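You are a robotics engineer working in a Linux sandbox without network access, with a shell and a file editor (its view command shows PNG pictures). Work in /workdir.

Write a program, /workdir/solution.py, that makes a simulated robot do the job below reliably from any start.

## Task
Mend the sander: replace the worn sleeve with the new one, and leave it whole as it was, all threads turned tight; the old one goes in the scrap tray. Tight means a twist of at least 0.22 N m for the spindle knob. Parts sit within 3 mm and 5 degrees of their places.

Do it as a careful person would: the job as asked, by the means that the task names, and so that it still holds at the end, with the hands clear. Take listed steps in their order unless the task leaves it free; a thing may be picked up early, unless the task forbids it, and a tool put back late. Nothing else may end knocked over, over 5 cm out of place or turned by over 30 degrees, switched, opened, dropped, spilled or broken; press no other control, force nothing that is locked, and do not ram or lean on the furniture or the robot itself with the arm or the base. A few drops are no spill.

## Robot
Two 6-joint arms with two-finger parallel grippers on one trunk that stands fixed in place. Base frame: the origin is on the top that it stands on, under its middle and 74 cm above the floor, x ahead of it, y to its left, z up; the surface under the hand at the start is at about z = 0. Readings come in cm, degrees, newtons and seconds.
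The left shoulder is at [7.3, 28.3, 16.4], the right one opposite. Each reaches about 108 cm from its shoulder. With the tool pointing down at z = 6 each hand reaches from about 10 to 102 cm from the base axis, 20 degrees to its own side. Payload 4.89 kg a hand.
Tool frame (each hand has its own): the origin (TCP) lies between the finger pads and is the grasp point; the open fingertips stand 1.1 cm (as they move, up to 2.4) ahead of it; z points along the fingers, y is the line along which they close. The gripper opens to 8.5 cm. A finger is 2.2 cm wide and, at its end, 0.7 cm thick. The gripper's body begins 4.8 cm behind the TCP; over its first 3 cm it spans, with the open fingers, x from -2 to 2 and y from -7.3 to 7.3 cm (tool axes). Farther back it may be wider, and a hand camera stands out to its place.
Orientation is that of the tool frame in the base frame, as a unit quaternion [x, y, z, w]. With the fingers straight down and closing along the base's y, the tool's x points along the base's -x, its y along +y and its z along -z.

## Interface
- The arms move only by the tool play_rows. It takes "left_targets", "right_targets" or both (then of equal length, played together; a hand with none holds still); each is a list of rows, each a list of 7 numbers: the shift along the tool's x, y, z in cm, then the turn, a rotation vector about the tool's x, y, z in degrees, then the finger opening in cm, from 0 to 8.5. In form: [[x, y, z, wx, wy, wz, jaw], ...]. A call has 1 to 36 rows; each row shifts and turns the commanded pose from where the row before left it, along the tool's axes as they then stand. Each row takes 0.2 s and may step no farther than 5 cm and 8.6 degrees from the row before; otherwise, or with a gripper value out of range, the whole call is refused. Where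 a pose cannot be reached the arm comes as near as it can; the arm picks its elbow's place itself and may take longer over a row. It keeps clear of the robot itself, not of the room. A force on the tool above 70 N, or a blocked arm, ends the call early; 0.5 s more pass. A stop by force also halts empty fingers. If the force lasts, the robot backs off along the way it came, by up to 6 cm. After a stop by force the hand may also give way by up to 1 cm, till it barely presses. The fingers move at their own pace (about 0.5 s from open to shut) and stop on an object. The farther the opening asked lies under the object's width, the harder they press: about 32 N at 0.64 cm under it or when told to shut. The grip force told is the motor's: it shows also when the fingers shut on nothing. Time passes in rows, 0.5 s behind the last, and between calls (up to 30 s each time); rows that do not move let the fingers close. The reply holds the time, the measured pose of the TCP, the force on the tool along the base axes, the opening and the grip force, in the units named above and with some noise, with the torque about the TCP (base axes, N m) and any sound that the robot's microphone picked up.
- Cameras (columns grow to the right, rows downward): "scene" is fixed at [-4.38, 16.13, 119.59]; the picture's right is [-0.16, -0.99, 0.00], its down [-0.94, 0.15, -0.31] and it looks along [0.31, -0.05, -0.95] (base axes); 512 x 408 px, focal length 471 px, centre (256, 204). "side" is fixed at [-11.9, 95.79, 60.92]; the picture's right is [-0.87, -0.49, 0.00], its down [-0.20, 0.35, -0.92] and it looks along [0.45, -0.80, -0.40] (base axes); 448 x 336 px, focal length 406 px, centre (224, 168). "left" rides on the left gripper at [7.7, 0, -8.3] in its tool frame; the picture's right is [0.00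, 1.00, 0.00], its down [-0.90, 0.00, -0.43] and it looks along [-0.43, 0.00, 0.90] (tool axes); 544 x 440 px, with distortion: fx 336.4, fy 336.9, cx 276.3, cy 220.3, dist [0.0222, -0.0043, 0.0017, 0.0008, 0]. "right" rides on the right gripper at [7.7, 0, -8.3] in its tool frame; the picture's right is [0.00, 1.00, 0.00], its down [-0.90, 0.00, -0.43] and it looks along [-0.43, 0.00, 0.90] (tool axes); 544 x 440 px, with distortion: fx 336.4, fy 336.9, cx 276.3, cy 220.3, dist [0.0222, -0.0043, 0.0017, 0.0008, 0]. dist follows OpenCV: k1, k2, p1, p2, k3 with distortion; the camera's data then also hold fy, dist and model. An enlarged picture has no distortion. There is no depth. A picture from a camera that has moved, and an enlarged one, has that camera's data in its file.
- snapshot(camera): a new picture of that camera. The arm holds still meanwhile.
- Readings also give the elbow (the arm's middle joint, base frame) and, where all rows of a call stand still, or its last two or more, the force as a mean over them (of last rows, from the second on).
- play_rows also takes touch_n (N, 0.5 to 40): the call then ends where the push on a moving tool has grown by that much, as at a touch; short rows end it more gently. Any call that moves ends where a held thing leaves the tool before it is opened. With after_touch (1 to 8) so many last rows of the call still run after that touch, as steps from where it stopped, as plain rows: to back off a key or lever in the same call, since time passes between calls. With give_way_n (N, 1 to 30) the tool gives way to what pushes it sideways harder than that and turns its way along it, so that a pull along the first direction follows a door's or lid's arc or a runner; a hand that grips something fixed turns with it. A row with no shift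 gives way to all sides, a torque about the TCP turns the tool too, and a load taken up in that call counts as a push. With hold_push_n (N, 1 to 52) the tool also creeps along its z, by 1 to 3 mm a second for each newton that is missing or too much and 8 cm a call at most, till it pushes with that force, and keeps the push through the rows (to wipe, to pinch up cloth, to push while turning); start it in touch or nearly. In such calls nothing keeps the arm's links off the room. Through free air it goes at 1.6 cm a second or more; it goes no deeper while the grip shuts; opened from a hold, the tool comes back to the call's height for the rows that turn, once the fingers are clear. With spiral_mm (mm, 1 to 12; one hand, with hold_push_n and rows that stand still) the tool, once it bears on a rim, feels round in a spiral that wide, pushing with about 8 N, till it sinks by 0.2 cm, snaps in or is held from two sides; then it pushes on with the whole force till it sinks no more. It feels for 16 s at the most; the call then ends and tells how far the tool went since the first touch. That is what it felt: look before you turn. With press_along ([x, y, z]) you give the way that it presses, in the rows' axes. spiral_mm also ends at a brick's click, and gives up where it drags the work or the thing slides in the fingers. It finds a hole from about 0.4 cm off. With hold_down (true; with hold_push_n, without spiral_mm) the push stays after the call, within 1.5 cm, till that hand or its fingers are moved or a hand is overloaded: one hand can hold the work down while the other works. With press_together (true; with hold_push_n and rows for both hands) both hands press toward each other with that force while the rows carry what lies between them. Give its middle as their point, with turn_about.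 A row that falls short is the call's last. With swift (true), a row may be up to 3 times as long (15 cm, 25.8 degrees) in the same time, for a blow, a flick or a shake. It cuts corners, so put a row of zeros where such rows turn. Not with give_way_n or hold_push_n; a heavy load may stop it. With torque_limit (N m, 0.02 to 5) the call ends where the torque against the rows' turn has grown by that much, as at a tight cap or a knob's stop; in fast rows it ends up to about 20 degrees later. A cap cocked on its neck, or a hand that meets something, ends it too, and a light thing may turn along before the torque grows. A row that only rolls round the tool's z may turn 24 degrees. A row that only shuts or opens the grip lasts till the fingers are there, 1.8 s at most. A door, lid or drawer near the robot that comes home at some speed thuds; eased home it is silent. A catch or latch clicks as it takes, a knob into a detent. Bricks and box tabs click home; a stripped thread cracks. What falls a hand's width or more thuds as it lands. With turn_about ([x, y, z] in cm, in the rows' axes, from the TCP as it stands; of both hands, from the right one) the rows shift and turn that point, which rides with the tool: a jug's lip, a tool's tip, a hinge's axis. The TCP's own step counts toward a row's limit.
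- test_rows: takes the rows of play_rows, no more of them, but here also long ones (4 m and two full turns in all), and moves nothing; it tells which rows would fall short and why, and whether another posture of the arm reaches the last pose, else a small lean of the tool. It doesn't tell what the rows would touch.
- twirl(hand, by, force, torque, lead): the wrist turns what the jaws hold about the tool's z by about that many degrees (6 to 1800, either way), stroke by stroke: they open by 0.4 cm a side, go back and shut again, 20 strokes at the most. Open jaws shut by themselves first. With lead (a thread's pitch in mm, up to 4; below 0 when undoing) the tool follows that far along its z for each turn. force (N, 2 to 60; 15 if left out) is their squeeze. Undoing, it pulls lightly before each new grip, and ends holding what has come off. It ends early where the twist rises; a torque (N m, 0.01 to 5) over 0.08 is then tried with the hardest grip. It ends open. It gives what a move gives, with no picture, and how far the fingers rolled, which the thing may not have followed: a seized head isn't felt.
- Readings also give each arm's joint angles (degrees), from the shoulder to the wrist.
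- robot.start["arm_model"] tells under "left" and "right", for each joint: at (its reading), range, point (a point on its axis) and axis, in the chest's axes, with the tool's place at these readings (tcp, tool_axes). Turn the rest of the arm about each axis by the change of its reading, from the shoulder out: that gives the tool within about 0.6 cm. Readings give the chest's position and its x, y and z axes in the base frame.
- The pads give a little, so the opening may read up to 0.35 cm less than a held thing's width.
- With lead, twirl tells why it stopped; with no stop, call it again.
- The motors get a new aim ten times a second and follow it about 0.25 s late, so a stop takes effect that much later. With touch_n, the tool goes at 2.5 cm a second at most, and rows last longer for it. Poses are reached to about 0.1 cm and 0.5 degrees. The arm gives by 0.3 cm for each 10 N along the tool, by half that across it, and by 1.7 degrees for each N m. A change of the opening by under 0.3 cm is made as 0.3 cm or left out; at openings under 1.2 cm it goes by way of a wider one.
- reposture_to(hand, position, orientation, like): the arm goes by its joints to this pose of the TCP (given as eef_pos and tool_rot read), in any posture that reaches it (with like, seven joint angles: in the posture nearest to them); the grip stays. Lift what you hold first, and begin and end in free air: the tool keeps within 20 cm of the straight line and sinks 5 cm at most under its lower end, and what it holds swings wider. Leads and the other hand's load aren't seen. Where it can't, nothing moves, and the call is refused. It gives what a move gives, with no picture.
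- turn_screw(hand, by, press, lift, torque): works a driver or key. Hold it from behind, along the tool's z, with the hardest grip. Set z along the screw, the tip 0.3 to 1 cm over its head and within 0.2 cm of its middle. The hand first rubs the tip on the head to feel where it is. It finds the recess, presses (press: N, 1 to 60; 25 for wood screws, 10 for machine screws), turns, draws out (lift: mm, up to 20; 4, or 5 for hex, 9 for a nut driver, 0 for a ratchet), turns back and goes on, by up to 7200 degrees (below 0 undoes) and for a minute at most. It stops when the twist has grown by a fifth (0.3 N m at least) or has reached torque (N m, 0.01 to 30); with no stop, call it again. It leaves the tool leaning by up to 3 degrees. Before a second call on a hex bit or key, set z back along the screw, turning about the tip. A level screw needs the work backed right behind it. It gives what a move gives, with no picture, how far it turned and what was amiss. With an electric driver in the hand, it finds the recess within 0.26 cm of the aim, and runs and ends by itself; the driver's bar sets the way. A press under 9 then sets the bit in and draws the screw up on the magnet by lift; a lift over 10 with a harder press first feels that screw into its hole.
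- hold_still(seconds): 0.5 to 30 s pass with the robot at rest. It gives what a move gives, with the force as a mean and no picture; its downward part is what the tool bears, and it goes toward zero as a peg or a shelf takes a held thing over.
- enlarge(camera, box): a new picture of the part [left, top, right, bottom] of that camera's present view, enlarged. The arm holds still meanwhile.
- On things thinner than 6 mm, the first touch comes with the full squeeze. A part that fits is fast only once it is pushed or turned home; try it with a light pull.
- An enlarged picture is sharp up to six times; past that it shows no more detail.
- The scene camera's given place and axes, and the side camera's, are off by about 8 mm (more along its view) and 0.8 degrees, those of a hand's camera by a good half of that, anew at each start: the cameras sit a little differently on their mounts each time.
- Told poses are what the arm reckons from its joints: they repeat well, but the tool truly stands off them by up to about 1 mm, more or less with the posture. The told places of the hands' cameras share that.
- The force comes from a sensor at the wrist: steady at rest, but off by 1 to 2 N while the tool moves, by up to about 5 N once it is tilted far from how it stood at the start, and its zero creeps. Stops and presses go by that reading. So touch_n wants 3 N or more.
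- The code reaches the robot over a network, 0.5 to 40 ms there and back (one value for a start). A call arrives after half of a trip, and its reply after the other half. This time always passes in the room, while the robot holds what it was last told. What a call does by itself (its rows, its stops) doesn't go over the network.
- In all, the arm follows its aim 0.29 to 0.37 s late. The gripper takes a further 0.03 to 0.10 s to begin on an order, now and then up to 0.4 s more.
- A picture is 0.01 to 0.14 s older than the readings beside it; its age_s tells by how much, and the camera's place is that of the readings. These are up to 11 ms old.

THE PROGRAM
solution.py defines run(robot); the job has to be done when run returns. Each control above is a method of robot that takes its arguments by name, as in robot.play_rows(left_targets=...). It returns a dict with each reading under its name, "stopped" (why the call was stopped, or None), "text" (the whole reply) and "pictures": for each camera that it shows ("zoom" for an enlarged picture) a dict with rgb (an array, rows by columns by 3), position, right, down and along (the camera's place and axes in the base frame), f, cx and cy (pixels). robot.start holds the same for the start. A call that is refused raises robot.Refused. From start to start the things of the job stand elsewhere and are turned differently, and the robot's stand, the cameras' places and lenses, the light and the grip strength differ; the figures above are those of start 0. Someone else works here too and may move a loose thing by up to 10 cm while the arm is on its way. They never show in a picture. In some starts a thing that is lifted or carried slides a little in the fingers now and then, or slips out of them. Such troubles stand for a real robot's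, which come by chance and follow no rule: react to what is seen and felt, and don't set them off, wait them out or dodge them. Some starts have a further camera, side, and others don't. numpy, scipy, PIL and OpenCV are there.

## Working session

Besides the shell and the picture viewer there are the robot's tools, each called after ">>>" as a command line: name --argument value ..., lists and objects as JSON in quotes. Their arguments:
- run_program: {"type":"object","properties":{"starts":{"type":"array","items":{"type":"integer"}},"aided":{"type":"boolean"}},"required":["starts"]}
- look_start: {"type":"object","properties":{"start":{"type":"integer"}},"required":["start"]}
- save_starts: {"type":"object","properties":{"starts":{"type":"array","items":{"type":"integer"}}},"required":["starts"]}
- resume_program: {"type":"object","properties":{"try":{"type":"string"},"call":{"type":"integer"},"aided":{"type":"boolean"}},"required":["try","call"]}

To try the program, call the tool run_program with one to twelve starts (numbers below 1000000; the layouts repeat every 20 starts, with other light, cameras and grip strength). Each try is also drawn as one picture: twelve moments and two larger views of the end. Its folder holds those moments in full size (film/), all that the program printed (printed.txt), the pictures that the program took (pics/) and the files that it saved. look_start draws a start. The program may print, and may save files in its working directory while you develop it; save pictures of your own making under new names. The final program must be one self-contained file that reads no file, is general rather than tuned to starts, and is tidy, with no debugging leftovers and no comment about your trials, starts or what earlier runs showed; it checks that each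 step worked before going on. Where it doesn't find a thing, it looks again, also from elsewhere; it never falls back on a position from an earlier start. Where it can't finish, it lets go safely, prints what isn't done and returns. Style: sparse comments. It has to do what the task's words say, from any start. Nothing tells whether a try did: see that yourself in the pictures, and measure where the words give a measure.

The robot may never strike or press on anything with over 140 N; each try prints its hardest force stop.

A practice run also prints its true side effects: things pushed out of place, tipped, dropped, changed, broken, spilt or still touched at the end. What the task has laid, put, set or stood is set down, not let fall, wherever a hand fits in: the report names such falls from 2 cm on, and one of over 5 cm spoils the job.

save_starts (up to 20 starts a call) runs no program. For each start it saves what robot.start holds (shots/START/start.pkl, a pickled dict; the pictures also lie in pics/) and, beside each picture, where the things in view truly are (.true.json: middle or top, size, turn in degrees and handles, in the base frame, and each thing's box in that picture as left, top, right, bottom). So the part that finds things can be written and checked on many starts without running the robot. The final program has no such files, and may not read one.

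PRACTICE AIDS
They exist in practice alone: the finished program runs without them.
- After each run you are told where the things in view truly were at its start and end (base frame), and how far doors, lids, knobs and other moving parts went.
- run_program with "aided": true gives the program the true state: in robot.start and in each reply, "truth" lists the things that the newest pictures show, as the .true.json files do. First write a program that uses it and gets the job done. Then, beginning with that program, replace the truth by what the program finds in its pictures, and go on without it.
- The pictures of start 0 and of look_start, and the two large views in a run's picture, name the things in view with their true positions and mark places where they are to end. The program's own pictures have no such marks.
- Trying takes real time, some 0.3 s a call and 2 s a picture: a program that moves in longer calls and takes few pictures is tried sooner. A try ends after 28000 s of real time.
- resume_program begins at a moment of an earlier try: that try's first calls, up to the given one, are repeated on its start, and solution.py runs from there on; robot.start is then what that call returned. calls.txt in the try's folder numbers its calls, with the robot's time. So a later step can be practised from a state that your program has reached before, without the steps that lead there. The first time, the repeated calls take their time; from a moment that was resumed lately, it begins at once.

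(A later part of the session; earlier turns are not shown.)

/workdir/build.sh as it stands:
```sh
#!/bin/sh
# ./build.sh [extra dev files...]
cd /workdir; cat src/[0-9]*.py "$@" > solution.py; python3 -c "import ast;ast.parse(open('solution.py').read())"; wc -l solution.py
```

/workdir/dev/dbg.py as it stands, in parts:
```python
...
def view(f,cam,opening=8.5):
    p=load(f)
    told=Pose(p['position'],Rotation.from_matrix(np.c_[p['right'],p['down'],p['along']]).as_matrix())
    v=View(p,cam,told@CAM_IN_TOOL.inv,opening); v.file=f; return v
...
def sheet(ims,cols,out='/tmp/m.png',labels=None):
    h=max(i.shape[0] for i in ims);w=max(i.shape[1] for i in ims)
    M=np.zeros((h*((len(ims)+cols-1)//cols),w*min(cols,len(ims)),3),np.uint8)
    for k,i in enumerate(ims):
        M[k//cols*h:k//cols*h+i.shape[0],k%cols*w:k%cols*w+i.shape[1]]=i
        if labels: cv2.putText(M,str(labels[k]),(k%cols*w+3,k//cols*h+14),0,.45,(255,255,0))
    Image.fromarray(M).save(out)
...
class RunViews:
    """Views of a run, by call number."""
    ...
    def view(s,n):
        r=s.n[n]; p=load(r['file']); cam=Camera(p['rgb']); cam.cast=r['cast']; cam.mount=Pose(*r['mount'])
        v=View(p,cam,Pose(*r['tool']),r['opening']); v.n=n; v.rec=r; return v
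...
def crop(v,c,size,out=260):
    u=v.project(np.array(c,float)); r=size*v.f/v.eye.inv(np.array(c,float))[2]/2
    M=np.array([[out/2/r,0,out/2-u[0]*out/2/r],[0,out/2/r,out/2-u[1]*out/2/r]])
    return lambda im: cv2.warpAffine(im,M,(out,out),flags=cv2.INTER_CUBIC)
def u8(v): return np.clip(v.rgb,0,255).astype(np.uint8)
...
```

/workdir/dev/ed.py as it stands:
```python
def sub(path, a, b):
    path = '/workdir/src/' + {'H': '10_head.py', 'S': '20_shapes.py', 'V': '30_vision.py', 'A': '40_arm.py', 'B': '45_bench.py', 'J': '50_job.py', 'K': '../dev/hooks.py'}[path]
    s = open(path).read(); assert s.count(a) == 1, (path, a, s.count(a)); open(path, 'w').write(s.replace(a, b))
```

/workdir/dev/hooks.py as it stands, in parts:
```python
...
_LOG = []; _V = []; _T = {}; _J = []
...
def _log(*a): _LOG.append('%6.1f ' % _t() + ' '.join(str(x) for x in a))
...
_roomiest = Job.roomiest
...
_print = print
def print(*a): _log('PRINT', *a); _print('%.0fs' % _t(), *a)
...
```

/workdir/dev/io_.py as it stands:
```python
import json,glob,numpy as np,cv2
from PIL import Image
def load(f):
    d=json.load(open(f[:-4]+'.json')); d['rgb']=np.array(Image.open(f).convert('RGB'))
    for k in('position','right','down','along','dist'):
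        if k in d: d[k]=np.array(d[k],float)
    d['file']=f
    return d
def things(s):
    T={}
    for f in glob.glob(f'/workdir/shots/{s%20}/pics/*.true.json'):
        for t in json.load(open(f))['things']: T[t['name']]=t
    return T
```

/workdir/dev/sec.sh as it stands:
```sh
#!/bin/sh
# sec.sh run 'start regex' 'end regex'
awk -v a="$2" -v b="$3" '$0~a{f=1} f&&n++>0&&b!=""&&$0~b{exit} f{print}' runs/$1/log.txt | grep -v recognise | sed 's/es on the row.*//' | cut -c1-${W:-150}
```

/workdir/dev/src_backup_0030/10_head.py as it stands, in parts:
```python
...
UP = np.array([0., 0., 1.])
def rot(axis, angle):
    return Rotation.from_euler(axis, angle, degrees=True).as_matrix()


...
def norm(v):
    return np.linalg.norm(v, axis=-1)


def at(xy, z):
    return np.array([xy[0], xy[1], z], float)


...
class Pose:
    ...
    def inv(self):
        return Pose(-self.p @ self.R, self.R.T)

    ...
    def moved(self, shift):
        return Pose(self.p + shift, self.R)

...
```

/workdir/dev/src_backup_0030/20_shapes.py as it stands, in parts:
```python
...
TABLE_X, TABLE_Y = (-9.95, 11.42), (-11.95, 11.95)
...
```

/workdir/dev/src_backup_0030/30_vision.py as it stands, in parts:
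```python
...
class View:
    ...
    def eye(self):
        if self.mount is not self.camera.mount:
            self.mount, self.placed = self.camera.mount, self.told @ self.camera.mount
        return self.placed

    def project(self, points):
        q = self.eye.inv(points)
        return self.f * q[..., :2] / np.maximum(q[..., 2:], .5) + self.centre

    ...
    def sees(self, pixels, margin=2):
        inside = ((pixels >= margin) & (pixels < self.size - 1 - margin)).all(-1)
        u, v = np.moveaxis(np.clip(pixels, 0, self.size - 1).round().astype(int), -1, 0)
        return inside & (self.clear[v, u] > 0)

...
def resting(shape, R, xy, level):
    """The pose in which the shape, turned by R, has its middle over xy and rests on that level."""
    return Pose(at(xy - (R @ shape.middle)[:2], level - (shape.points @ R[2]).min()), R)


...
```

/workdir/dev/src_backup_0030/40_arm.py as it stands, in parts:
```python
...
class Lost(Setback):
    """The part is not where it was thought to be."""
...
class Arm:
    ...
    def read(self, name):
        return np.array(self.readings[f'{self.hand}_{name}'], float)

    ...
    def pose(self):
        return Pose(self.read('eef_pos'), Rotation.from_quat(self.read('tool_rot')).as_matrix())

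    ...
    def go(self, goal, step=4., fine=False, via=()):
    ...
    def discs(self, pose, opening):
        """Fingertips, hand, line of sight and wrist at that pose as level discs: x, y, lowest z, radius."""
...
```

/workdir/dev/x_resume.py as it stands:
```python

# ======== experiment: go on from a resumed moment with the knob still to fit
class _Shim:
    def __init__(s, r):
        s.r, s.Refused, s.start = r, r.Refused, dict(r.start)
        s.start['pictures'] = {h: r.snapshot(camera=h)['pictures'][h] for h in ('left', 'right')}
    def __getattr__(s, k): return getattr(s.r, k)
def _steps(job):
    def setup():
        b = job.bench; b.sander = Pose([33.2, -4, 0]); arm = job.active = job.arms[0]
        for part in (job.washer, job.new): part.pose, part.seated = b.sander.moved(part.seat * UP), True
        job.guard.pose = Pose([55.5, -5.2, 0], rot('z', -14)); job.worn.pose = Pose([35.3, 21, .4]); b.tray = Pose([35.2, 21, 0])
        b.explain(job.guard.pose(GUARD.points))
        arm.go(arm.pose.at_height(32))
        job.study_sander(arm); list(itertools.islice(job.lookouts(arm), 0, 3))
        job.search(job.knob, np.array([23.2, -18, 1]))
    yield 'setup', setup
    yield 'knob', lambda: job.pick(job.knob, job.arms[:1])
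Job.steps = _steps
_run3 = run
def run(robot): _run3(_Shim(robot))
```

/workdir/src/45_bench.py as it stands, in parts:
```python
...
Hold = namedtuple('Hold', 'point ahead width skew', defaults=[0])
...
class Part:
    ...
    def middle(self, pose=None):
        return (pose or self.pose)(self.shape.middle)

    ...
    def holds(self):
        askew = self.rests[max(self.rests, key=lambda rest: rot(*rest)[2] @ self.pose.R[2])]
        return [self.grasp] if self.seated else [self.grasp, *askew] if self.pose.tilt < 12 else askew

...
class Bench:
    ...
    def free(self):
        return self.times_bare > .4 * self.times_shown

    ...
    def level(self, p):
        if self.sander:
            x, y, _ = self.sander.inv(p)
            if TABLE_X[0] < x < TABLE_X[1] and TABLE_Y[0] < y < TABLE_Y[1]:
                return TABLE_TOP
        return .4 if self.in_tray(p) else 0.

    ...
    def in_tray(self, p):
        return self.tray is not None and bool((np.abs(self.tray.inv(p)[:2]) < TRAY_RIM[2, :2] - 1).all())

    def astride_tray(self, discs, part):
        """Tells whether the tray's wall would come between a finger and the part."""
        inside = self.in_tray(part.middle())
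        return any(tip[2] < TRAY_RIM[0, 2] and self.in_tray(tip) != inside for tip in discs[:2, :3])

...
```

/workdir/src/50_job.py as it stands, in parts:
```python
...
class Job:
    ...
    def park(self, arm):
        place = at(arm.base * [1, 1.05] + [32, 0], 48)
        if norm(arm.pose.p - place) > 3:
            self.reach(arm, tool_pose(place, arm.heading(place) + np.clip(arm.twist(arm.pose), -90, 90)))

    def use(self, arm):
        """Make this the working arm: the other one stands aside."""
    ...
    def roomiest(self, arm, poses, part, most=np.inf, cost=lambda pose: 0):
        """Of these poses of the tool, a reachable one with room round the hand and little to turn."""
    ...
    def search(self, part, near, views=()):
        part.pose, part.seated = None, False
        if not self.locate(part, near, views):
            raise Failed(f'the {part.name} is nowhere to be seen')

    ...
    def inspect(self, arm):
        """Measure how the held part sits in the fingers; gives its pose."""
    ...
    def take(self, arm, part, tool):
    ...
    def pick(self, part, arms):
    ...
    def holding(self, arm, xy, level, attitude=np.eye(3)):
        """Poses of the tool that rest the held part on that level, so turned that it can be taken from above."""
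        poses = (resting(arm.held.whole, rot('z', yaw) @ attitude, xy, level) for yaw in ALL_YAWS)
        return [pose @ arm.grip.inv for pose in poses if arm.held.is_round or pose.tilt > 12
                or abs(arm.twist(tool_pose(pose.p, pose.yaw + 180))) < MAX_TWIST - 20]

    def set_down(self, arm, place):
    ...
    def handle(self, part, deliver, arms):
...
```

```bash
cd /workdir && PYTHONPATH=dev python3 - <<'E'
from ed import sub
sub('J', "for _, pose in sorted(ranked, key=lambda entry: entry[0])[:12]:", "for _, pose in sorted(ranked, key=lambda entry: entry[0]):")
sub('B', """        askew = self.rests[max(self.rests, key=lambda rest: rot(*rest)[2] @ self.pose.R[2])]
        return""", """        rest = max(self.rests, key=lambda rest: rot(*rest)[2] @ self.pose.R[2])
        askew = [hold for hold in self.rests[rest] if self.lies or not hold.skew]
        return""")
sub('B', """    @property
    def leans(self):""", """    @property
    def top(self):
        return self.pose(self.whole.points)[:, 2].max()

    @property
    def lies(self):
        return 12 < self.pose.tilt < 168

    @property
    def leans(self):""")
sub('B', """        if 12 < pose.tilt < 168:
            yaws""", """        if self.lies:
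            yaws""")
sub('J', """    head = [Hold((0, 0, 1.3 if skew else 1.8), 1.5, 3.35, skew) for skew in (0, 90, 30, -30, 60, -60)]
""", """    skews = (30, -30, 60, -60, 15, -15, 45, -45, 75, -75)
    head = [Hold((0, 0, 1.3 if skew else 1.8), 1.5, 3.35, skew) for skew in (0, 90, *skews)]
""")
sub('J', "for skew in (0, 30, -30, 60, -60, 90)]", "for skew in (0, *skews, 90)]")
sub('J', """                return arm
        raise Lost('the hands find no way to it')
""", """                return arm
        self.make_room(part, arms)
        raise Lost('the hands find no way to it')

    def make_room(self, part, arms):
        \"\"\"Move away any taller part that stands close by.\"\"\"
        for other in self.parts:
            loose = not other.seated and not self.bench.in_tray(other.middle())
            if loose and other.top > part.top + 1 and norm((other.middle() - part.middle())[:2]) < 12:
                self.handle(other, self.lay_aside, arms)
""")
E
cat > dev/x_survey.py <<'E'

# ======== experiment: planner only, for parts imagined close to the sander
def _plan(job, part):
    for arm, part.hold in itertools.product(job.arms, part.holds()):
        grasps = [t for t in part.grasps(job.bench.level(part.middle())) if not job.bench.astride_tray(arm.discs(t, part.opened), part)]
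        tool = _roomiest(job, arm, grasps, part, cost=part.awkwardness)
        if tool: return '%s sk%d p%.0f' % (arm.hand[0], part.hold.skew, tool.pitch) + ('' if part.askew else ' top')
def _steps(job):
    def survey():
        job.park(job.arms[0]); job.guard.pose = None; job.new.pose = None
        rng = np.random.default_rng(5); c = job.bench.sander; tab = {}
        for part, tilt in ((job.knob, 0), (job.washer, 0), (job.knob, 62), (job.washer, 180), (job.new, 90)):
            keep = part.pose, part.seated
            for gap in (.3, 1.2, 2.5, 4.5):
                for side, xy in (('F', (TABLE_X[0] - gap, -7)), ('F', (TABLE_X[0] - gap, 5)), ('R', (-7, -11.95 - gap)), ('R', (7, -11.95 - gap)), ('B', (TABLE_X[1] + gap, -5)), ('L', (0, 11.95 + gap))):
                    if part is job.new and gap < 1: continue
                    part.pose, part.seated = resting(part.whole, rot('z', rng.uniform(0, 360)) @ rot('y', tilt), c(at(xy, 0))[:2], 0), False
                    n = job.arms[0].robot.n; o = _plan(job, part); del _LOG[-(job.arms[0].robot.n - n) or len(_LOG):]
                    _log('SURVEY', part.name, tilt, gap, side, o, job.arms[0].robot.n - n)
                    tab.setdefault((part.name, tilt), {}).setdefault(gap, []).append('.' if o else side)
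            part.pose, part.seated = keep
        for k, v in tab.items(): _print(k, {g: ''.join(s) for g, s in v.items()})
    yield 'prepare', job.prepare
    yield 'survey', survey
Job.steps = _steps
E
./build.sh dev/hooks.py dev/x_survey.py
```

```text
1631 solution.py
```

>>> run_program --starts '[3,9,16]' --aided true

```text
start 3: the program ran to its end; ended at 175 s after 512 calls; force stops 0; side effects: none; picture: runs/037_start3/film.png
truly, at the start (base frame, cm): new sleeve middle [40.6, -38.6, 3.8], turned -49.0 degrees; collar washer middle [33.2, -4.0, 19.7], turned -90.0 degrees; spindle guard middle [35.9, -4.0, 19.0], turned -90.0 degrees; spindle knob middle [33.2, -4.0, 21.6], turned -90.0 degrees; worn sleeve middle [33.2, -4.0, 15.2], turned -90.0 degrees; scrap top [35.2, 21.0, 0.4], turned -87.0 degrees; scrap tray middle [35.2, 21.0, 1.5], turned -87.0 degrees
truly, at the end (base frame, cm): new sleeve middle [40.6, -38.6, 3.8], turned -49.0 degrees; collar washer middle [33.2, -4.0, 19.7], turned -90.0 degrees; spindle guard middle [35.9, -4.0, 19.0], turned -90.0 degrees; spindle knob middle [33.2, -4.0, 21.6], turned -90.0 degrees; worn sleeve middle [33.2, -4.0, 15.2], turned -90.0 degrees; scrap top [35.2, 21.0, 0.4], turned -87.0 degrees
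('knob', 0) {0.3: '.FR...', 1.2: '......', 2.5: '......', 4.5: '......'}
('washer', 0) {0.3: '.F....', 1.2: '......', 2.5: '......', 4.5: '......'}
('knob', 62) {0.3: 'FFR.BL', 1.2: '.F....', 2.5: '......', 4.5: '......'}
('washer', 180) {0.3: 'FFR..L', 1.2: '......', 2.5: '......', 4.5: '......'}
('new sleeve', 90) {1.2: 'FFRR..', 2.5: '......', 4.5: '......'}
54s The sander is mended.

start 9: the program ran to its end; ended at 284 s after 2396 calls; force stops 0; side effects: none; picture: runs/037_start9/film.png
truly, at the start (base frame, cm): new sleeve middle [14.5, -22.1, 3.8], turned 126.0 degrees; collar washer middle [23.2, -4.0, 19.7], turned -90.0 degrees; spindle guard middle [25.9, -4.0, 19.0], turned -90.0 degrees; spindle knob middle [23.2, -4.0, 21.6], turned -90.0 degrees; worn sleeve middle [23.2, -4.0, 15.2], turned -90.0 degrees; scrap top [25.2, 21.0, 0.4], turned -87.0 degrees; leaflet middle [46.4, 27.5, 13.3], turned -92.0 degrees; wood stain tin middle [58.7, -53.0, 5.9], turned -54.0 degrees
truly, at the end (base frame, cm): new sleeve middle [14.5, -22.1, 3.8], turned 126.0 degrees; collar washer middle [23.2, -4.0, 19.7], turned -90.0 degrees; spindle guard middle [25.9, -4.0, 19.0], turned -90.0 degrees; spindle knob middle [23.2, -4.0, 21.6], turned -90.0 degrees; worn sleeve middle [23.2, -4.0, 15.2], turned -90.0 degrees; scrap top [25.2, 21.0, 0.4], turned -87.0 degrees; leaflet middle [46.4, 27.5, 13.3], turned -92.0 degrees
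('knob', 0) {0.3: '.FR..L', 1.2: '.FR...', 2.5: '.F....', 4.5: '.F....'}
('washer', 0) {0.3: '.FR...', 1.2: '.FR...', 2.5: '.F....', 4.5: '.F....'}
('knob', 62) {0.3: 'FFR..L', 1.2: '.FR...', 2.5: '.FR...', 4.5: '.F....'}
('washer', 180) {0.3: '.FR.BL', 1.2: '.FR...', 2.5: '.F....', 4.5: '.FR...'}
('new sleeve', 90) {1.2: 'FFRR..', 2.5: '.F....', 4.5: '.F....'}
53s The sander is mended.

start 16: the program ran to its end; ended at 168 s after 525 calls; force stops 0; side effects: none; picture: runs/037_start16/film.png
truly, at the start (base frame, cm): new sleeve middle [33.7, -15.1, 3.8], turned 127.0 degrees; collar washer middle [28.2, 6.0, 19.7], turned -90.0 degrees; spindle guard middle [30.9, 6.0, 19.0], turned -90.0 degrees; spindle knob middle [28.2, 6.0, 21.6], turned -90.0 degrees; worn sleeve middle [28.2, 6.0, 15.2], turned -90.0 degrees; scrap top [30.2, 31.0, 0.4], turned -87.0 degrees; leaflet middle [57.5, 44.8, 13.3], turned -77.0 degrees
truly, at the end (base frame, cm): new sleeve middle [33.7, -15.1, 3.8], turned 127.0 degrees; collar washer middle [28.2, 6.0, 19.7], turned -90.0 degrees; spindle guard middle [30.9, 6.0, 19.0], turned -90.0 degrees; spindle knob middle [28.2, 6.0, 21.6], turned -90.0 degrees; worn sleeve middle [28.2, 6.0, 15.2], turned -90.0 degrees; scrap top [30.2, 31.0, 0.4], turned -87.0 degrees; leaflet middle [57.5, 44.8, 13.3], turned -77.0 degrees
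('knob', 0) {0.3: 'F....L', 1.2: '......', 2.5: '......', 4.5: '......'}
('washer', 0) {0.3: 'F.....', 1.2: '......', 2.5: '......', 4.5: '......'}
('knob', 62) {0.3: 'FF..BL', 1.2: 'F.....', 2.5: '......', 4.5: '......'}
('washer', 180) {0.3: 'FF..BL', 1.2: '......', 2.5: '......', 4.5: '......'}
('new sleeve', 90) {1.2: 'FFRR..', 2.5: '......', 4.5: '......'}
49s The sander is mended.
```

```bash
cd /workdir && python3 - <<'E'
s=open('dev/x_resume.py').read()
s=s.replace("    yield 'knob', lambda: job.pick(job.knob, job.arms[:1])\n","    yield 'knob', lambda: job.handle(job.knob, job.refit, job.arms)\n    yield 'g', lambda: job.search(job.guard, job.guard.middle())\n    yield 'guard', lambda: job.handle(job.guard, job.refit, job.arms)\n")
open('dev/x_resume.py','w').write(s)
E
cat > dev/x_near.py <<'E'

# ======== experiment: put the washer and the knob close to the sander or the guard before they are fitted
_handle = Job.handle
def _handle2(job, part, deliver, arms):
    if deliver == job.refit and part.small:
        rng = np.random.default_rng(int(job.arms[0].readings['t'] * 10))
        arm = job.arms[0]; job.use(arm); part.hold = part.holds()[1]
        want = rng.choice([-24, 54]); c = job.bench.sander
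        try:
            tool = job.roomiest(arm, [t for t in part.grasps(0) if abs(t.pitch - want) < 2], part)
            job.take(arm, part, tool); arm.go(arm.pose.moved(2 * UP), step=1); job.inspect(arm)
            for _ in range(30):
                gap = rng.uniform(1, 2.6); side = rng.choice(list('RRBF'))
                xy = dict(R=(rng.uniform(-10, 11), -11.95 - gap), B=(TABLE_X[1] + gap, rng.uniform(-11, 11)), F=(TABLE_X[0] - gap, rng.uniform(-12, 0)))[side]
                p = c(at(xy, 0))
                if not job.bench.free[norm(job.bench.xy - p[:2] - 2.5 * (p - c.p)[:2] / norm(p - c.p)) < 2].any(): continue
                t = job.roomiest(arm, job.holding(arm, p[:2], 0, (arm.pose @ arm.grip).R), part)
                if t:
                    job.set_down(arm, t @ arm.grip); print('PUT', part.name, side, 'gap %.1f' % gap, 'pitch', want, part.middle().round(1)); break
        except Setback as e:
            print('test setup:', e)
            if isinstance(e, Lost): part.lost_at = part.middle(); arm.held = arm.grip = None
    return _handle(job, part, deliver, arms)
Job.handle = _handle2
E
./build.sh dev/hooks.py dev/x_resume.py
```

```text
1629 solution.py
```

>>> resume_program --try "030_start4023" --call 352 --aided true

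```text
start 4023: the program ran to its end; ended at 631 s after 256 calls; force stops 0; side effects: none; picture: runs/038_start4023/film.png
truly, at the start (base frame, cm): new sleeve middle [40.6, -38.6, 3.8], turned -49.0 degrees; collar washer middle [33.2, -4.0, 19.7], turned -90.0 degrees; spindle guard middle [35.9, -4.0, 19.0], turned -90.0 degrees; spindle knob middle [33.2, -4.0, 21.6], turned -90.0 degrees; worn sleeve middle [33.2, -4.0, 15.2], turned -90.0 degrees; scrap top [35.2, 21.0, 0.4], turned -87.0 degrees; scrap tray middle [35.2, 21.0, 1.5], turned -87.0 degrees
truly, at the end (base frame, cm): new sleeve middle [33.2, -4.0, 15.2], turned 12.0 degrees; collar washer middle [33.2, -4.1, 19.7], turned -140.0 degrees; spindle guard middle [35.9, -4.0, 19.0], turned -90.0 degrees; spindle knob middle [33.2, -4.0, 21.6], turned 10.0 degrees; worn sleeve middle [35.3, 21.0, 4.2], turned -61.0 degrees; scrap top [35.2, 21.0, 0.4], turned -87.0 degrees
626s The sander is mended.
```

```bash
cd /workdir && grep -E "roomiest" runs/$(ls runs | tail -1)/log.txt | cut -c1-120; ./build.sh dev/hooks.py dev/x_near.py
```

```text
 427.2   roomiest right knob 24 map 0 None
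 427.2   roomiest right knob 432 map 1 yaw 60 pitch -6 twist 33 crowd 19.3
 467.9   roomiest right knob 24 map 3 yaw 120 pitch 0 twist 114 crowd 0.0
 482.3   roomiest right knob 24 map 4 yaw 149 pitch -0 twist 112 crowd 0.0
 595.0   roomiest right guard 1 map 5 yaw 165 pitch 0 twist 142 crowd 0.0
1630 solution.py
```

>>> run_program --starts '[40,41,43,44,45,46,47,49]' --aided true

```text
start 40: the program ran to its end; ended at 602 s after 609 calls; force stops 2, the hardest at 84 N; side effects: none; picture: runs/039_start40/film.png
truly, at the start (base frame, cm): new sleeve middle [27.1, -17.9, 3.8], turned -77.0 degrees; collar washer middle [23.2, 6.0, 19.7], turned -90.0 degrees; spindle guard middle [25.9, 6.0, 19.0], turned -90.0 degrees; spindle knob middle [23.2, 6.0, 21.6], turned -90.0 degrees; worn sleeve middle [23.2, 6.0, 15.2], turned -90.0 degrees; scrap top [25.2, 31.0, 0.4], turned -87.0 degrees; leaflet middle [55.3, 41.1, 13.3], turned -85.0 degrees
truly, at the end (base frame, cm): new sleeve middle [23.1, 6.0, 15.2], turned -57.0 degrees; collar washer middle [23.2, 6.0, 19.7], turned -145.0 degrees; spindle guard middle [26.0, 6.0, 19.0], turned -90.0 degrees; spindle knob middle [23.2, 6.0, 21.6], turned 135.0 degrees; worn sleeve middle [25.3, 31.1, 4.2], turned -54.0 degrees; scrap top [25.2, 31.0, 0.4], turned -87.0 degrees; leaflet middle [55.3, 41.1, 13.3], turned -85.0 degrees
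61s guard: it slipped out of the fingers; trying again
356s test setup: the right arm was stopped: stopped in row 3 (right hand): the force on the tool passed its limit at 84 N (the readings are from after the stop); the commanded pose is now the measured one
425s test setup: the right arm was stopped: stopped in row 4 (right hand): the force on the tool passed its limit at 71 N (the readings are from after the stop); the commanded pose is now the measured one
596s The sander is mended.

start 41: the program ran to its end; ended at 707 s after 652 calls; force stops 1, the hardest at 80 N; side effects: none; picture: runs/039_start41/film.png
truly, at the start (base frame, cm): new sleeve middle [38.7, -21.4, 3.8], turned -102.0 degrees; collar washer middle [28.2, -4.0, 19.7], turned -90.0 degrees; spindle guard middle [30.9, -4.0, 19.0], turned -90.0 degrees; spindle knob middle [28.2, -4.0, 21.6], turned -90.0 degrees; worn sleeve middle [28.2, -4.0, 15.2], turned -90.0 degrees; scrap top [30.2, 21.0, 0.4], turned -87.0 degrees; leaflet middle [52.4, 33.8, 13.3], turned -97.0 degrees
truly, at the end (base frame, cm): new sleeve middle [28.3, -4.0, 15.2], turned -70.0 degrees; collar washer middle [28.1, -4.0, 19.7], turned 47.0 degrees; spindle guard middle [31.0, -4.0, 19.0], turned -90.0 degrees; spindle knob middle [28.2, -4.0, 21.6], turned 45.0 degrees; worn sleeve middle [30.1, 21.0, 4.2], turned -44.0 degrees; leaflet middle [52.4, 33.8, 13.3], turned -97.0 degrees
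367s PUT washer F gap 2.5 pitch 54 [15.7 -5.5  0.6]
450s PUT knob F gap 1.5 pitch -24 [ 17.4 -10.9   1.2]
476s knob: the right arm was stopped: stopped in row 5 (right hand): the force on the tool passed its limit at 80 N (the readings are from after the stop); the commanded pose is now the measured one; trying again
701s The sander is mended.

start 43: the program ran to its end; ended at 997 s after 931 calls; force stops 1, the hardest at 105 N; side effects: none; picture: runs/039_start43/film.png
truly, at the start (base frame, cm): new sleeve middle [40.6, -38.5, 3.8], turned -49.0 degrees; collar washer middle [33.2, -4.0, 19.7], turned -90.0 degrees; spindle guard middle [35.9, -4.0, 19.0], turned -90.0 degrees; spindle knob middle [33.2, -4.0, 21.6], turned -90.0 degrees; worn sleeve middle [33.2, -4.0, 15.2], turned -90.0 degrees; scrap top [35.2, 21.0, 0.4], turned -87.0 degrees; leaflet middle [58.9, 36.4, 13.3], turned -84.0 degrees
truly, at the end (base frame, cm): new sleeve middle [33.2, -4.1, 15.2], turned -2.0 degrees; collar washer middle [33.3, -4.0, 19.7], turned 100.0 degrees; spindle guard middle [35.9, -4.0, 19.0], turned -90.0 degrees; spindle knob middle [33.2, -4.0, 21.6], turned 143.0 degrees; worn sleeve middle [35.1, 21.0, 4.2], turned -150.0 degrees; scrap top [35.2, 21.0, 0.4], turned -87.0 degrees
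335s test setup: it does not stand on the surface
421s PUT knob F gap 1.8 pitch -24 [22.3 -7.2  1.2]
491s knob: something is in the fingers' way; trying again
992s The sander is mended.

start 44: the program ran to its end; ended at 658 s after 566 calls; force stops 0; side effects: none; picture: runs/039_start44/film.png
truly, at the start (base frame, cm): new sleeve middle [42.9, -13.6, 3.8], turned 4.0 degrees; collar washer middle [33.2, 11.0, 19.7], turned -90.0 degrees; spindle guard middle [35.9, 11.0, 19.0], turned -90.0 degrees; spindle knob middle [33.2, 11.0, 21.6], turned -90.0 degrees; worn sleeve middle [33.2, 11.0, 15.2], turned -90.0 degrees; scrap top [35.2, 36.0, 0.4], turned -87.0 degrees; leaflet middle [64.4, 37.4, 13.3], turned -95.0 degrees; scrap tray middle [35.2, 36.0, 1.5], turned -87.0 degrees
truly, at the end (base frame, cm): new sleeve middle [33.2, 11.0, 15.2], turned 40.0 degrees; collar washer middle [33.2, 11.0, 19.7], turned -55.0 degrees; spindle guard middle [35.9, 11.0, 19.0], turned -91.0 degrees; spindle knob middle [33.2, 11.0, 21.6], turned 72.0 degrees; worn sleeve middle [35.2, 36.0, 4.2], turned -44.0 degrees; scrap top [35.2, 36.0, 0.4], turned -87.0 degrees
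369s test setup: it does not stand on the surface
459s PUT knob R gap 1.8 pitch 54 [40.  -2.7  1.2]
466s knob: it has moved; trying again
652s The sander is mended.

start 45: the program ran to its end; ended at 714 s after 712 calls; force stops 0; side effects: none; picture: runs/039_start45/film.png
truly, at the start (base frame, cm): new sleeve middle [38.8, -45.2, 3.8], turned -10.0 degrees; collar washer middle [28.2, -9.0, 19.7], turned -90.0 degrees; spindle guard middle [30.9, -9.0, 19.0], turned -90.0 degrees; spindle knob middle [28.2, -9.0, 21.6], turned -90.0 degrees; worn sleeve middle [28.2, -9.0, 15.2], turned -90.0 degrees; scrap top [30.2, 16.0, 0.4], turned -87.0 degrees; wood stain tin middle [63.7, -58.0, 5.9], turned -54.0 degrees
truly, at the end (base frame, cm): new sleeve middle [28.2, -9.0, 15.2], turned 48.0 degrees; collar washer middle [28.2, -9.0, 19.7], turned 101.0 degrees; spindle guard middle [30.9, -9.0, 19.0], turned -91.0 degrees; spindle knob middle [28.2, -9.0, 21.6], turned -50.0 degrees; worn sleeve middle [30.2, 15.9, 4.2], turned -60.0 degrees; scrap top [30.2, 16.0, 0.4], turned -87.0 degrees
387s PUT washer F gap 2.3 pitch 54 [ 15.8 -20.7   0.7]
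438s washer: it has moved; trying again
529s test setup: it does not stand on the surface
708s The sander is mended.

start 46: the program ran to its end; ended at 595 s after 549 calls; force stops 1, the hardest at 70 N; side effects: none; picture: runs/039_start46/film.png
truly, at the start (base frame, cm): new sleeve middle [43.3, -22.8, 3.8], turned -113.0 degrees; collar washer middle [33.2, -4.0, 19.7], turned -90.0 degrees; spindle guard middle [35.9, -4.0, 19.0], turned -90.0 degrees; spindle knob middle [33.2, -4.0, 21.6], turned -90.0 degrees; worn sleeve middle [33.2, -4.0, 15.2], turned -90.0 degrees; scrap top [35.2, 21.0, 0.4], turned -87.0 degrees
truly, at the end (base frame, cm): new sleeve middle [33.3, -3.9, 15.2], turned -86.0 degrees; collar washer middle [33.2, -4.0, 19.7], turned -155.0 degrees; spindle guard middle [35.9, -4.0, 19.0], turned -90.0 degrees; spindle knob middle [33.2, -4.0, 21.6], turned 78.0 degrees; worn sleeve middle [35.1, 21.0, 4.2], turned -36.0 degrees; scrap top [35.2, 21.0, 0.4], turned -87.0 degrees
343s test setup: it does not stand on the surface
415s test setup: the right arm was stopped: stopped in row 4 (right hand): the force on the tool passed its limit at 70 N (the readings are from after the stop); the commanded pose is now the measured one
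590s The sander is mended.

start 47: the program ran to its end; ended at 1066 s after 1082 calls; force stops 1, the hardest at 84 N; side effects: none; picture: runs/039_start47/film.png
truly, at the start (base frame, cm): new sleeve middle [28.6, -15.9, 3.8], turned 172.0 degrees; collar washer middle [33.2, 1.0, 19.7], turned -90.0 degrees; spindle guard middle [35.9, 1.0, 19.0], turned -90.0 degrees; spindle knob middle [33.2, 1.0, 21.6], turned -90.0 degrees; worn sleeve middle [33.2, 1.0, 15.2], turned -90.0 degrees; scrap top [35.2, 26.0, 0.4], turned -87.0 degrees; leaflet middle [62.1, 36.8, 13.3], turned -75.0 degrees; scrap tray middle [35.2, 26.0, 1.5], turned -87.0 degrees
truly, at the end (base frame, cm): new sleeve middle [33.2, 0.9, 15.2], turned -174.0 degrees; collar washer middle [33.2, 1.0, 19.7], turned -109.0 degrees; spindle guard middle [56.9, -6.4, 7.8], turned -101.0 degrees; spindle knob middle [44.0, -19.1, 1.2], turned -105.0 degrees; worn sleeve middle [35.2, 26.0, 4.2], turned -45.0 degrees
338s test setup: the right arm was stopped: stopped in row 1 (right hand): the force on the tool passed its limit at 84 N (the readings are from after the stop); the commanded pose is now the measured one
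351s washer: it does not stand on the surface; trying again
361s washer: it does not stand on the surface; trying again
374s washer: it does not stand on the surface; trying again
606s washer: it did not come between the fingers; trying again
702s PUT knob B gap 2.2 pitch 54 [46.8  5.1  1.3]
1058s Not done: fit the knob and what follows (the knob could not be handled).

start 49: the program ran to its end; ended at 782 s after 706 calls; force stops 0; side effects: none; picture: runs/039_start49/film.png
truly, at the start (base frame, cm): new sleeve middle [14.5, -22.1, 3.8], turned 127.0 degrees; collar washer middle [23.2, -4.0, 19.7], turned -90.0 degrees; spindle guard middle [25.9, -4.0, 19.0], turned -90.0 degrees; spindle knob middle [23.2, -4.0, 21.6], turned -90.0 degrees; worn sleeve middle [23.2, -4.0, 15.2], turned -90.0 degrees; leaflet middle [46.4, 27.5, 13.3], turned -92.0 degrees
truly, at the end (base frame, cm): rubber drum middle [23.2, -4.0, 15.2], turned -88.0 degrees; new sleeve middle [23.1, -4.0, 15.2], turned 143.0 degrees; collar washer middle [22.5, -44.9, 0.7], turned -70.0 degrees; spindle guard middle [48.0, -14.0, 7.8], turned -106.0 degrees; spindle knob middle [26.3, -24.0, 1.2], turned -77.0 degrees; worn sleeve middle [25.2, 21.0, 4.2], turned -60.0 degrees; scrap top [25.2, 21.0, 0.4], turned -87.0 degrees; leaflet middle [46.4, 27.5, 13.3], turned -92.0 degrees
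355s test setup: it slipped out of the fingers
776s Not done: fit the washer and what follows (the washer is nowhere to be seen).
```

```bash
cd /workdir && for r in 40 41 43 46 47; do echo "== $r"; grep -nE "roomiest|> take|> set_down|is now the measured|PRINT|after the stop" runs/039_start$r/log.txt | awk '/washer/&&/roomiest/{n++} n>=2' | grep -B2 -A0 "now the measured" | cut -c1-175; done
```

```text
== 40
364: 351.4   roomiest right washer 24 map 11 yaw 90 pitch -24 twist 40 crowd 37.7
365: 351.4 > set_down right [17.12 -7.09  0.01] y-134.1 t0.1 pitch 180
368: 356.2    #358 r n4  p[17.23, -8.01, 13.37] F[-1.5, -3.4, 2.6] M-0.080 op2.33 g36.8  stop); the commanded pose is now the measured one ['stops so far: 1, the hardest at 84
369: 356.2 PRINT test setup: the right arm was stopped: stopped in row 3 (right hand): the force on the tool passed its limit at 84 N (the readings are from after the stop); t
--
521: 419.1   roomiest right knob 24 map 19 yaw -75 pitch 54 twist -112 crowd 30.5
522: 419.1 > set_down right [28.08 -7.27  0.05] y-154.2 t2.7 pitch -179
525: 425.0    #460 r n4  p[28.59, -8.68, 12.12] F[-1.2, -5.0, 3.1] M-0.280 op3.32 g38.5  stop); the commanded pose is now the measured one ['stops so far: 2, the hardest at 84
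526: 425.0 PRINT test setup: the right arm was stopped: stopped in row 4 (right hand): the force on the tool passed its limit at 71 N (the readings are from after the stop); t
--
590: 445.1 > take right knob [ 35.69 -14.75   3.18] y45.0 t180.0 pitch 0
609: 462.1   roomiest right knob 24 map 22 yaw 71 pitch -0 twist 16 crowd 0.0
678: 562.7    #568 r n36 {'torque_limit': 0.12} p[23.25, 6.02, 23.68] F[0.9, -1.3, -0.8] M-0.160 op3.35 g38.6  asked; the commanded pose is now the measured one ['stops so far
== 41
509: 450.3 > take right knob [ 16.09 -10.9    2.6 ] y-180.0 t120.0 pitch 60
544: 474.1 > set_down right [ 29. -24.   0.] y-180.0 t0.0 pitch -180
548: 476.5    #454 r n11  p[15.57, -10.98, 10.45] F[2.0, -4.8, -1.5] M0.550 op3.27 g37.4  stop); the commanded pose is now the measured one ['stops so far: 1, the hardest at 8
549: 476.5 PRINT knob: the right arm was stopped: stopped in row 5 (right hand): the force on the tool passed its limit at 80 N (the readings are from after the stop); the com
--
683: 541.4 > take right knob [ 28.91 -23.78   3.24] y60.0 t180.0 pitch 0
698: 556.4   roomiest right knob 24 map 22 yaw 89 pitch 0 twist 47 crowd 0.0
766: 665.4    #609 r n36 {'torque_limit': 0.12} p[28.15, -4.04, 23.67] F[1.0, 0.1, -1.2] M-0.130 op3.31 g39.8  asked; the commanded pose is now the measured one ['stops so far
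== 43
1102: 798.1 > take right knob [ 31.03 -25.75   3.1 ] y-77.3 t162.0 pitch 18
1131: 816.9 > set_down right [ 39.7  -32.56   0.57] y100.0 t33.0 pitch -155
1138: 825.3    #782 r n5 {'touch_n': 3.5} p[39.52, -32.95, 2.63] F[-0.2, 3.8, -4.2] M-0.190 op3.27 g30.8  stop); the commanded pose is now the measured one ['stops so far: 1, 
--
1173: 836.1 > take right knob [ 39.59 -33.15   3.15] y-0.0 t180.0 pitch 0
1187: 848.2   roomiest right knob 24 map 24 yaw 42 pitch 0 twist 4 crowd 0.0
1253: 945.6    #875 r n36 {'torque_limit': 0.12} p[33.1, -4.03, 23.61] F[0.8, -0.9, 0.6] M-0.130 op3.37 g30.4  asked; the commanded pose is now the measured one ['stops so far
== 46
433: 409.8   roomiest right knob 24 map 18 yaw -74 pitch 54 twist -96 crowd 33.0
434: 409.8 > set_down right [ 28.44 -17.25   0.03] y-156.0 t1.4 pitch -179
437: 415.2    #405 r n4  p[28.95, -18.95, 10.22] F[-0.9, -1.6, -1.4] M-0.230 op3.28 g41.6  stop); the commanded pose is now the measured one ['stops so far: 1, the hardest at 
438: 415.2 PRINT test setup: the right arm was stopped: stopped in row 4 (right hand): the force on the tool passed its limit at 70 N (the readings are from after the stop); t
--
502: 434.9 > take right knob [ 30.74 -25.04   3.15] y45.0 t180.0 pitch 0
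519: 452.2   roomiest right knob 24 map 21 yaw 69 pitch 0 twist 31 crowd 0.0
579: 550.5    #504 r n36 {'torque_limit': 0.12} p[33.19, -4.05, 23.63] F[-0.5, 0.8, -0.2] M-0.120 op3.38 g42.6  asked; the commanded pose is now the measured one ['stops so fa
== 47
336: 328.1   roomiest right washer 24 map 10 yaw -180 pitch -24 twist 145 crowd 51.1
337: 328.1 > set_down right [46.2   3.44  0.01] y-32.7 t0.2 pitch -180
341: 338.4    #349 r n1  p[48.47, 3.75, 8.25] F[2.8, 0.7, 0.7] M0.060 op2.2 g42.8  stop); the commanded pose is now the measured one ['stops so far: 1, the hardest at 84 N']
342: 338.4 PRINT test setup: the right arm was stopped: stopped in row 1 (right hand): the force on the tool passed its limit at 84 N (the readings are from after the stop); t
```

```bash
cd /workdir && for r in 43 44 45 46 47; do echo "== $r"; grep -B7 -m1 "PRINT test setup: it does not" runs/039_start$r/log.txt | grep -v "fit " | cut -c1-175; grep -B40 -m1 "PRINT test setup: it does not" runs/039_start$r/log.txt | grep "> set_down\|roomiest" | tail -2| cut -c1-150; done; grep -E "PRINT|roomiest" runs/039_start47/log.txt | tail -22 | cut -c1-140
```

```text
== 43
 335.3    #327 r n1  p[47.62, 3.15, 7.73] F[0.6, -2.0, -0.7] M-0.150 op2.24 g31.1  
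 335.3 PRINT test setup: it does not stand on the surface
 321.9   roomiest right washer 24 map 10 yaw 179 pitch -24 twist 145 crowd 33.4
 321.9 > set_down right [46.77  3.23  0.01] y-152.6 t0.2 pitch 180
== 44
 369.4    #320 r n1  p[47.83, 1.22, 6.97] F[-0.1, -2.9, 0.4] M-0.300 op2.2 g43.8  
 369.4 PRINT test setup: it does not stand on the surface
 358.9   roomiest right washer 24 map 10 yaw 0 pitch 54 twist -33 crowd 20.9
 358.9 > set_down right [46.18  1.15  0.03] y76.0 t0.7 pitch -179
== 45
 524.3    #558 r n4  p[42.51, -19.37, 5.58] F[1.3, -2.9, 0.1] M-0.110 op3.36 g35.5  
 525.5    #560 r n2  p[42.6, -19.35, 3.96] F[1.5, -3.8, 6.6] M-0.080 op3.36 g35.3  
 526.6    #561 r n8 {'touch_n': 3.5} p[42.63, -19.4, 3.93] F[2.0, -5.7, 1.3] M-0.100 op3.36 g35.6 es on the row's line, as far along as the tool got 
 527.6    #562 r n8 {'touch_n': 3.5} p[42.63, -19.41, 3.93] F[1.9, -2.9, 0.7] M-0.130 op3.36 g36.0 es on the row's line, as far along as the tool got 
 528.6    #564 r n1  p[42.54, -19.34, 6.94] F[1.3, -2.7, -0.1] M-0.120 op3.36 g35.7  
 528.6 PRINT test setup: it does not stand on the surface
 518.4   roomiest right knob 24 map 18 yaw -44 pitch 54 twist -58 crowd 34.5
 518.4 > set_down right [ 41.71 -18.53   0.02] y71.2 t0.9 pitch -179
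== 46
 343.4    #328 r n1  p[20.41, -14.38, 7.64] F[-0.5, -0.6, -0.4] M0.060 op2.2 g43.0  
 343.4 PRINT test setup: it does not stand on the surface
 333.6   roomiest right washer 24 map 12 yaw -0 pitch -24 twist -37 crowd 16.0
 333.6 > set_down right [ 21.17 -14.36   0.01] y-91.5 t0.3 pitch -180
== 47
 701.5 PRINT PUT knob B gap 2.2 pitch 54 [46.8  5.1  1.3]
 701.5   roomiest right knob 24 map 46 None
 701.5   roomiest right knob 432 map 47 yaw -180 pitch -30 twist 144 crowd 28.2
 739.4   roomiest right knob 24 map 49 None
 739.4   roomiest right knob 432 map 50 yaw 150 pitch -24 twist 137 crowd 0.0
 774.1   roomiest right knob 24 map 52 None
 774.1   roomiest right knob 432 map 53 yaw -30 pitch 24 twist -43 crowd 0.0
 810.4   roomiest right knob 24 map 55 None
 810.4   roomiest right knob 432 map 56 yaw 45 pitch 12 twist 31 crowd 3.2
 844.3   roomiest right knob 24 map 58 None
 844.3   roomiest right knob 432 map 59 yaw -15 pitch 12 twist -24 crowd 0.2
 878.2   roomiest right knob 24 map 61 None
 878.2   roomiest right knob 432 map 62 yaw 165 pitch -18 twist 156 crowd 0.0
 912.7   roomiest right knob 24 map 64 None
 912.7   roomiest right knob 432 map 65 yaw 30 pitch 12 twist 21 crowd 2.2
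 946.6   roomiest right knob 24 map 67 None
 946.6   roomiest right knob 432 map 68 yaw -45 pitch 42 twist -53 crowd 0.7
 981.4   roomiest right knob 24 map 70 None
 981.4   roomiest right knob 432 map 71 yaw -0 pitch 54 twist -13 crowd 1.8
1021.4   roomiest right knob 24 map 73 None
1021.4   roomiest right knob 432 map 74 yaw -30 pitch 24 twist -43 crowd 0.0
1058.4 PRINT Not done: fit the knob and what follows (the knob could not be handled).
```

```bash
cd /workdir && sed -n '1131,1142p' runs/039_start43/log.txt | cut -c1-200; echo; W=220 dev/sec.sh 039_start47 '739.4   roomiest right knob 24' '> take' | head; grep -B14 "739.4   roomiest right knob 24" runs/039_start47/log.txt | grep -v "sup 0.[0-4]" | cut -c1-220
```

```text
 816.9 > set_down right [ 39.7  -32.56   0.57] y100.0 t33.0 pitch -155
 818.7    #776 r n3  p[30.92, -25.63, 12.22] F[-0.1, 0.6, -1.1] M-0.010 op3.27 g30.1  
 821.3    #777 r n10  p[39.55, -32.96, 11.46] F[-0.5, 3.8, -4.0] M-0.250 op3.27 g30.4  
 822.3    #778 r n2  p[39.41, -32.89, 5.48] F[0.1, 4.0, -3.2] M-0.180 op3.27 g30.7  
 822.3   fit inspect spindle knob v779 sup 0.80 [ 39.64 -32.49   3.63] y101.0 t31.6 d [0.01 0.02 0.08] ERR [ 0.03 -0.06  0.02] tilt 33
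 823.3    #780 r n2  p[39.45, -32.91, 3.72] F[0.0, 3.9, -3.0] M-0.180 op3.27 g30.3  
 824.8    #781 r n8 {'touch_n': 3.5} p[39.45, -32.9, 2.63] F[-0.5, 4.8, -6.1] M-0.260 op3.27 g31.1 es on the row's line, as far along as the tool got 
 825.3    #782 r n5 {'touch_n': 3.5} p[39.52, -32.95, 2.63] F[-0.2, 3.8, -4.2] M-0.190 op3.27 g30.8  stop); the commanded pose is now the measured one ['stops so far: 1, the hardest at 105 N']
 825.3   fit inspect spindle knob v783 sup 0.74 [ 39.7  -32.63   0.75] y99.1 t34.0 d [-0.03  0.   -0.01] ERR [ 0.02 -0.06  0.01] tilt 35
 826.4    #784 r n1  p[39.52, -32.95, 2.63] F[-0.4, 3.8, -3.0] M-0.240 op5.48 g0.0  ['stops so far: 1, the hardest at 105 N']
 827.8    #785 r n4  p[37.21, -37.16, 4.18] F[0.1, 4.3, -3.6] M-0.200 op5.48 g0.1  ['stops so far: 1, the hardest at 105 N']
 827.8 > search knob [ 40.02 -32.06   1.72]

 739.4   roomiest right knob 24 map 49 None
 739.4   roomiest right knob 432 map 50 yaw 150 pitch -24 twist 137 crowd 0.0
 739.4   fit examine spindle knob v742 sup 0.77 [ 44.   -18.89   0.06] y29.4 t1.4 d [-0.11  0.26  0.06] ERR [0.02 0.08 0.02] tilt 0
 739.4   fit examine spindle knob v742 sup 0.77 [ 44.   -18.88   0.06] y30.2 t1.6 d [-0.1   0.27  0.06] ERR [0.02 0.09 0.03] tilt 0
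 739.4 < examine True
 739.4   roomiest right knob 24 map 49 None
```

```bash
cd /workdir && grep -B6 -A3 "PRINT test setup" runs/039_start49/log.txt | grep -v "fit " | cut -c1-170; python3 - <<'E'
exec(open('/workdir/dev/dbg.py').read())
R=RunViews('039_start49'); c=np.array([22.5,-44.9,.7]); ims=[];L=[]
for r in R.recs:
    if r['n']>340 and 'file' in r and not r['zoom']:
        v=R.view(r['n']); u=v.project(c)
        if v.sees(u) and v.eye.inv(c)[2]>5:
            ims.append(crop(v,c,22,200)(u8(v))); L.append('%d %s %s'%(r['n'],r['hand'][0],'T' if 'collar washer' in r['truth'] else '-'))
print(L); sheet(ims[:12],6,labels=L)
E
grep -E "> examine|< examine" runs/039_start49/log.txt | awk '$1>355' | grep ">" | cut -c1-70 | tr '\n' ';'
```

```text
 348.6    #347 cannot of 6 right hand would fall short: row 5, 6 (row 5: the arm would meet the robot's body; short by 5.2 cm and 0.0 degrees; another posture of the arm 
 348.6   roomiest right washer 24 map 10 None
 348.6   roomiest right washer 24 map 11 yaw 90 pitch -24 twist 72 crowd 12.4
 348.6 > set_down right [ 33.54 -17.96   0.01] y30.3 t0.4 pitch 180
 350.9    #350 r n3  p[34.34, -26.64, 12.37] F[1.2, 0.7, -2.5] M-0.130 op2.4 g35.9  
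 354.8    #351 r n16  p[33.57, -18.69, 16.54] F[-0.1, -3.1, 0.6] M0.030 op0.0 g26.0 e tool; the commanded pose is now the measured one ['heard: thud']
 354.8 PRINT test setup: it slipped out of the fingers
 355.9    #352 r n1  p[33.57, -18.7, 16.54] F[0.1, -3.3, 0.5] M0.060 op4.49 g0.0  
 355.9 > search washer [ 34.99 -27.06   2.68]
 355.9 > examine washer [ 34.99 -27.06   0.7 ]
['360 r T', '373 r T', '382 r T', '387 r T', '412 r T', '447 r T', '468 r T', '497 r T', '513 r T', '519 r T']
 355.9 > examine washer [ 34.99 -27.06   0.7 ]; 367.9 > examine washer [ 26.08 -23.77   0.7 ]; 376.9 > examine washer [ 49.68 -17.37   1.21]; 390.9 > examine washer [ 22.54 -45.11   0.7 ]; 390.9 > examine washer [35.34 -6.31  1.21]; 410.2 > examine washer [ 44.33 -38.08   1.76]; 418.7 > examine washer [24.87 -6.13 12.41]; 436.6 > examine washer [39.87 16.29  1.21]; 447.0 > examine washer [41.87 27.89  1.21]; 453.9 > examine washer [ 65.65 -58.06   1.21]; 464.7 > examine washer [ 54.05 -52.46   1.21]; 481.5 > examine washer [25.64 18.65  0.7 ]; 495.1 > examine washer [34.84 -2.55  1.76]; 518.7 > examine washer [ 61.28 -57.35   1.21]; 528.2 > examine washer [  9.28 -69.35   1.21]; 544.8 > examine washer [ 34.69 -13.36   1.21]; 556.1 > examine washer [20.29 16.24  1.21]; 579.9 > examine washer [ 22.83 -44.83   0.7 ]; 579.9 > examine washer [ 44.43 -38.43   1.76]; 585.1 > examine washer [ 26.26 -23.62   0.7 ]; 594.0 > examine washer [23.92 -7.48 12.41]; 612.7 > examine washer [35.22 -6.3   1.21]; 621.4 > examine washer [34.82 -2.7   1.76]; 632.8 > examine washer [39.46 16.15  1.21]; 643.0 > examine washer [64.26 13.35  1.21]; 657.7 > examine washer [39.81 35.67  1.76]; 668.5 > examine washer [62.21 -1.93  1.21]; 691.7 > examine washer [40.67 24.24  1.76]; 703.1 > examine washer [ 51.87 -12.16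   1.21]; 722.2 > examine washer [ 34.72 -12.65   1.76]; 733.0 > examine washer [26.   -4.52 12.41]; 757.7 > examine washer [ 51.23 -16.97   1.21]; 767.8 > examine washer [38.43  9.43  1.21];
```

```bash
cd /workdir && for f in runs/0[12]*/log.txt runs/03*/log.txt; do awk -v f=$f '/stops so far/{match($0,/stops so far: [0-9]+/); n=substr($0,RSTART+14,RLENGTH-14); if(n!=last){print substr(f,6,12), "PREV", substr(prev,1,95); print "             NOW ", substr($0,1,95), substr($0,length($0)-8); last=n}} /#[0-9]+ [rl] n/{prev=$0}' $f; done | grep -B1 "NOW.*touch_n" | cut -c1-135; ls runs/0[123]*/log.txt | wc -l
cat > solution.py <<'E'
def run(robot):
    s = robot.start
    print(s['t'], s['right_eef_pos'], s['right_force'], s['right_moment'], s['right_opening'])
    for k in range(8):
        o = robot.play_rows(right_targets=[[0, 0, 0, 0, 0, 0, 0]])
        print(o['t'], (o['stopped'] or '')[25:80], o['right_eef_pos'], o['right_force'], o['right_moment'], o['right_opening'])
E
```

```text
023_start22/ PREV  109.7    #98 r n2  p[45.98, 4.98, 8.85] F[-2.8, -2.1, -1.0] M-0.390 op7.2 g29.7  
             NOW   112.3    #99 r n8 {'touch_n': 3.5} p[45.48, 4.57, 8.75] F[-2.6, -1.3, -1.0] M-0.360 op7.2 g29.  far: 1']
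--
039_start43/ PREV  824.8    #781 r n8 {'touch_n': 3.5} p[39.45, -32.9, 2.63] F[-0.5, 4.8, -6.1] M-0.260 op3.27 g3
             NOW   825.3    #782 r n5 {'touch_n': 3.5} p[39.52, -32.95, 2.63] F[-0.2, 3.8, -4.2] M-0.190 op3.27 g t 105 N']
163
```

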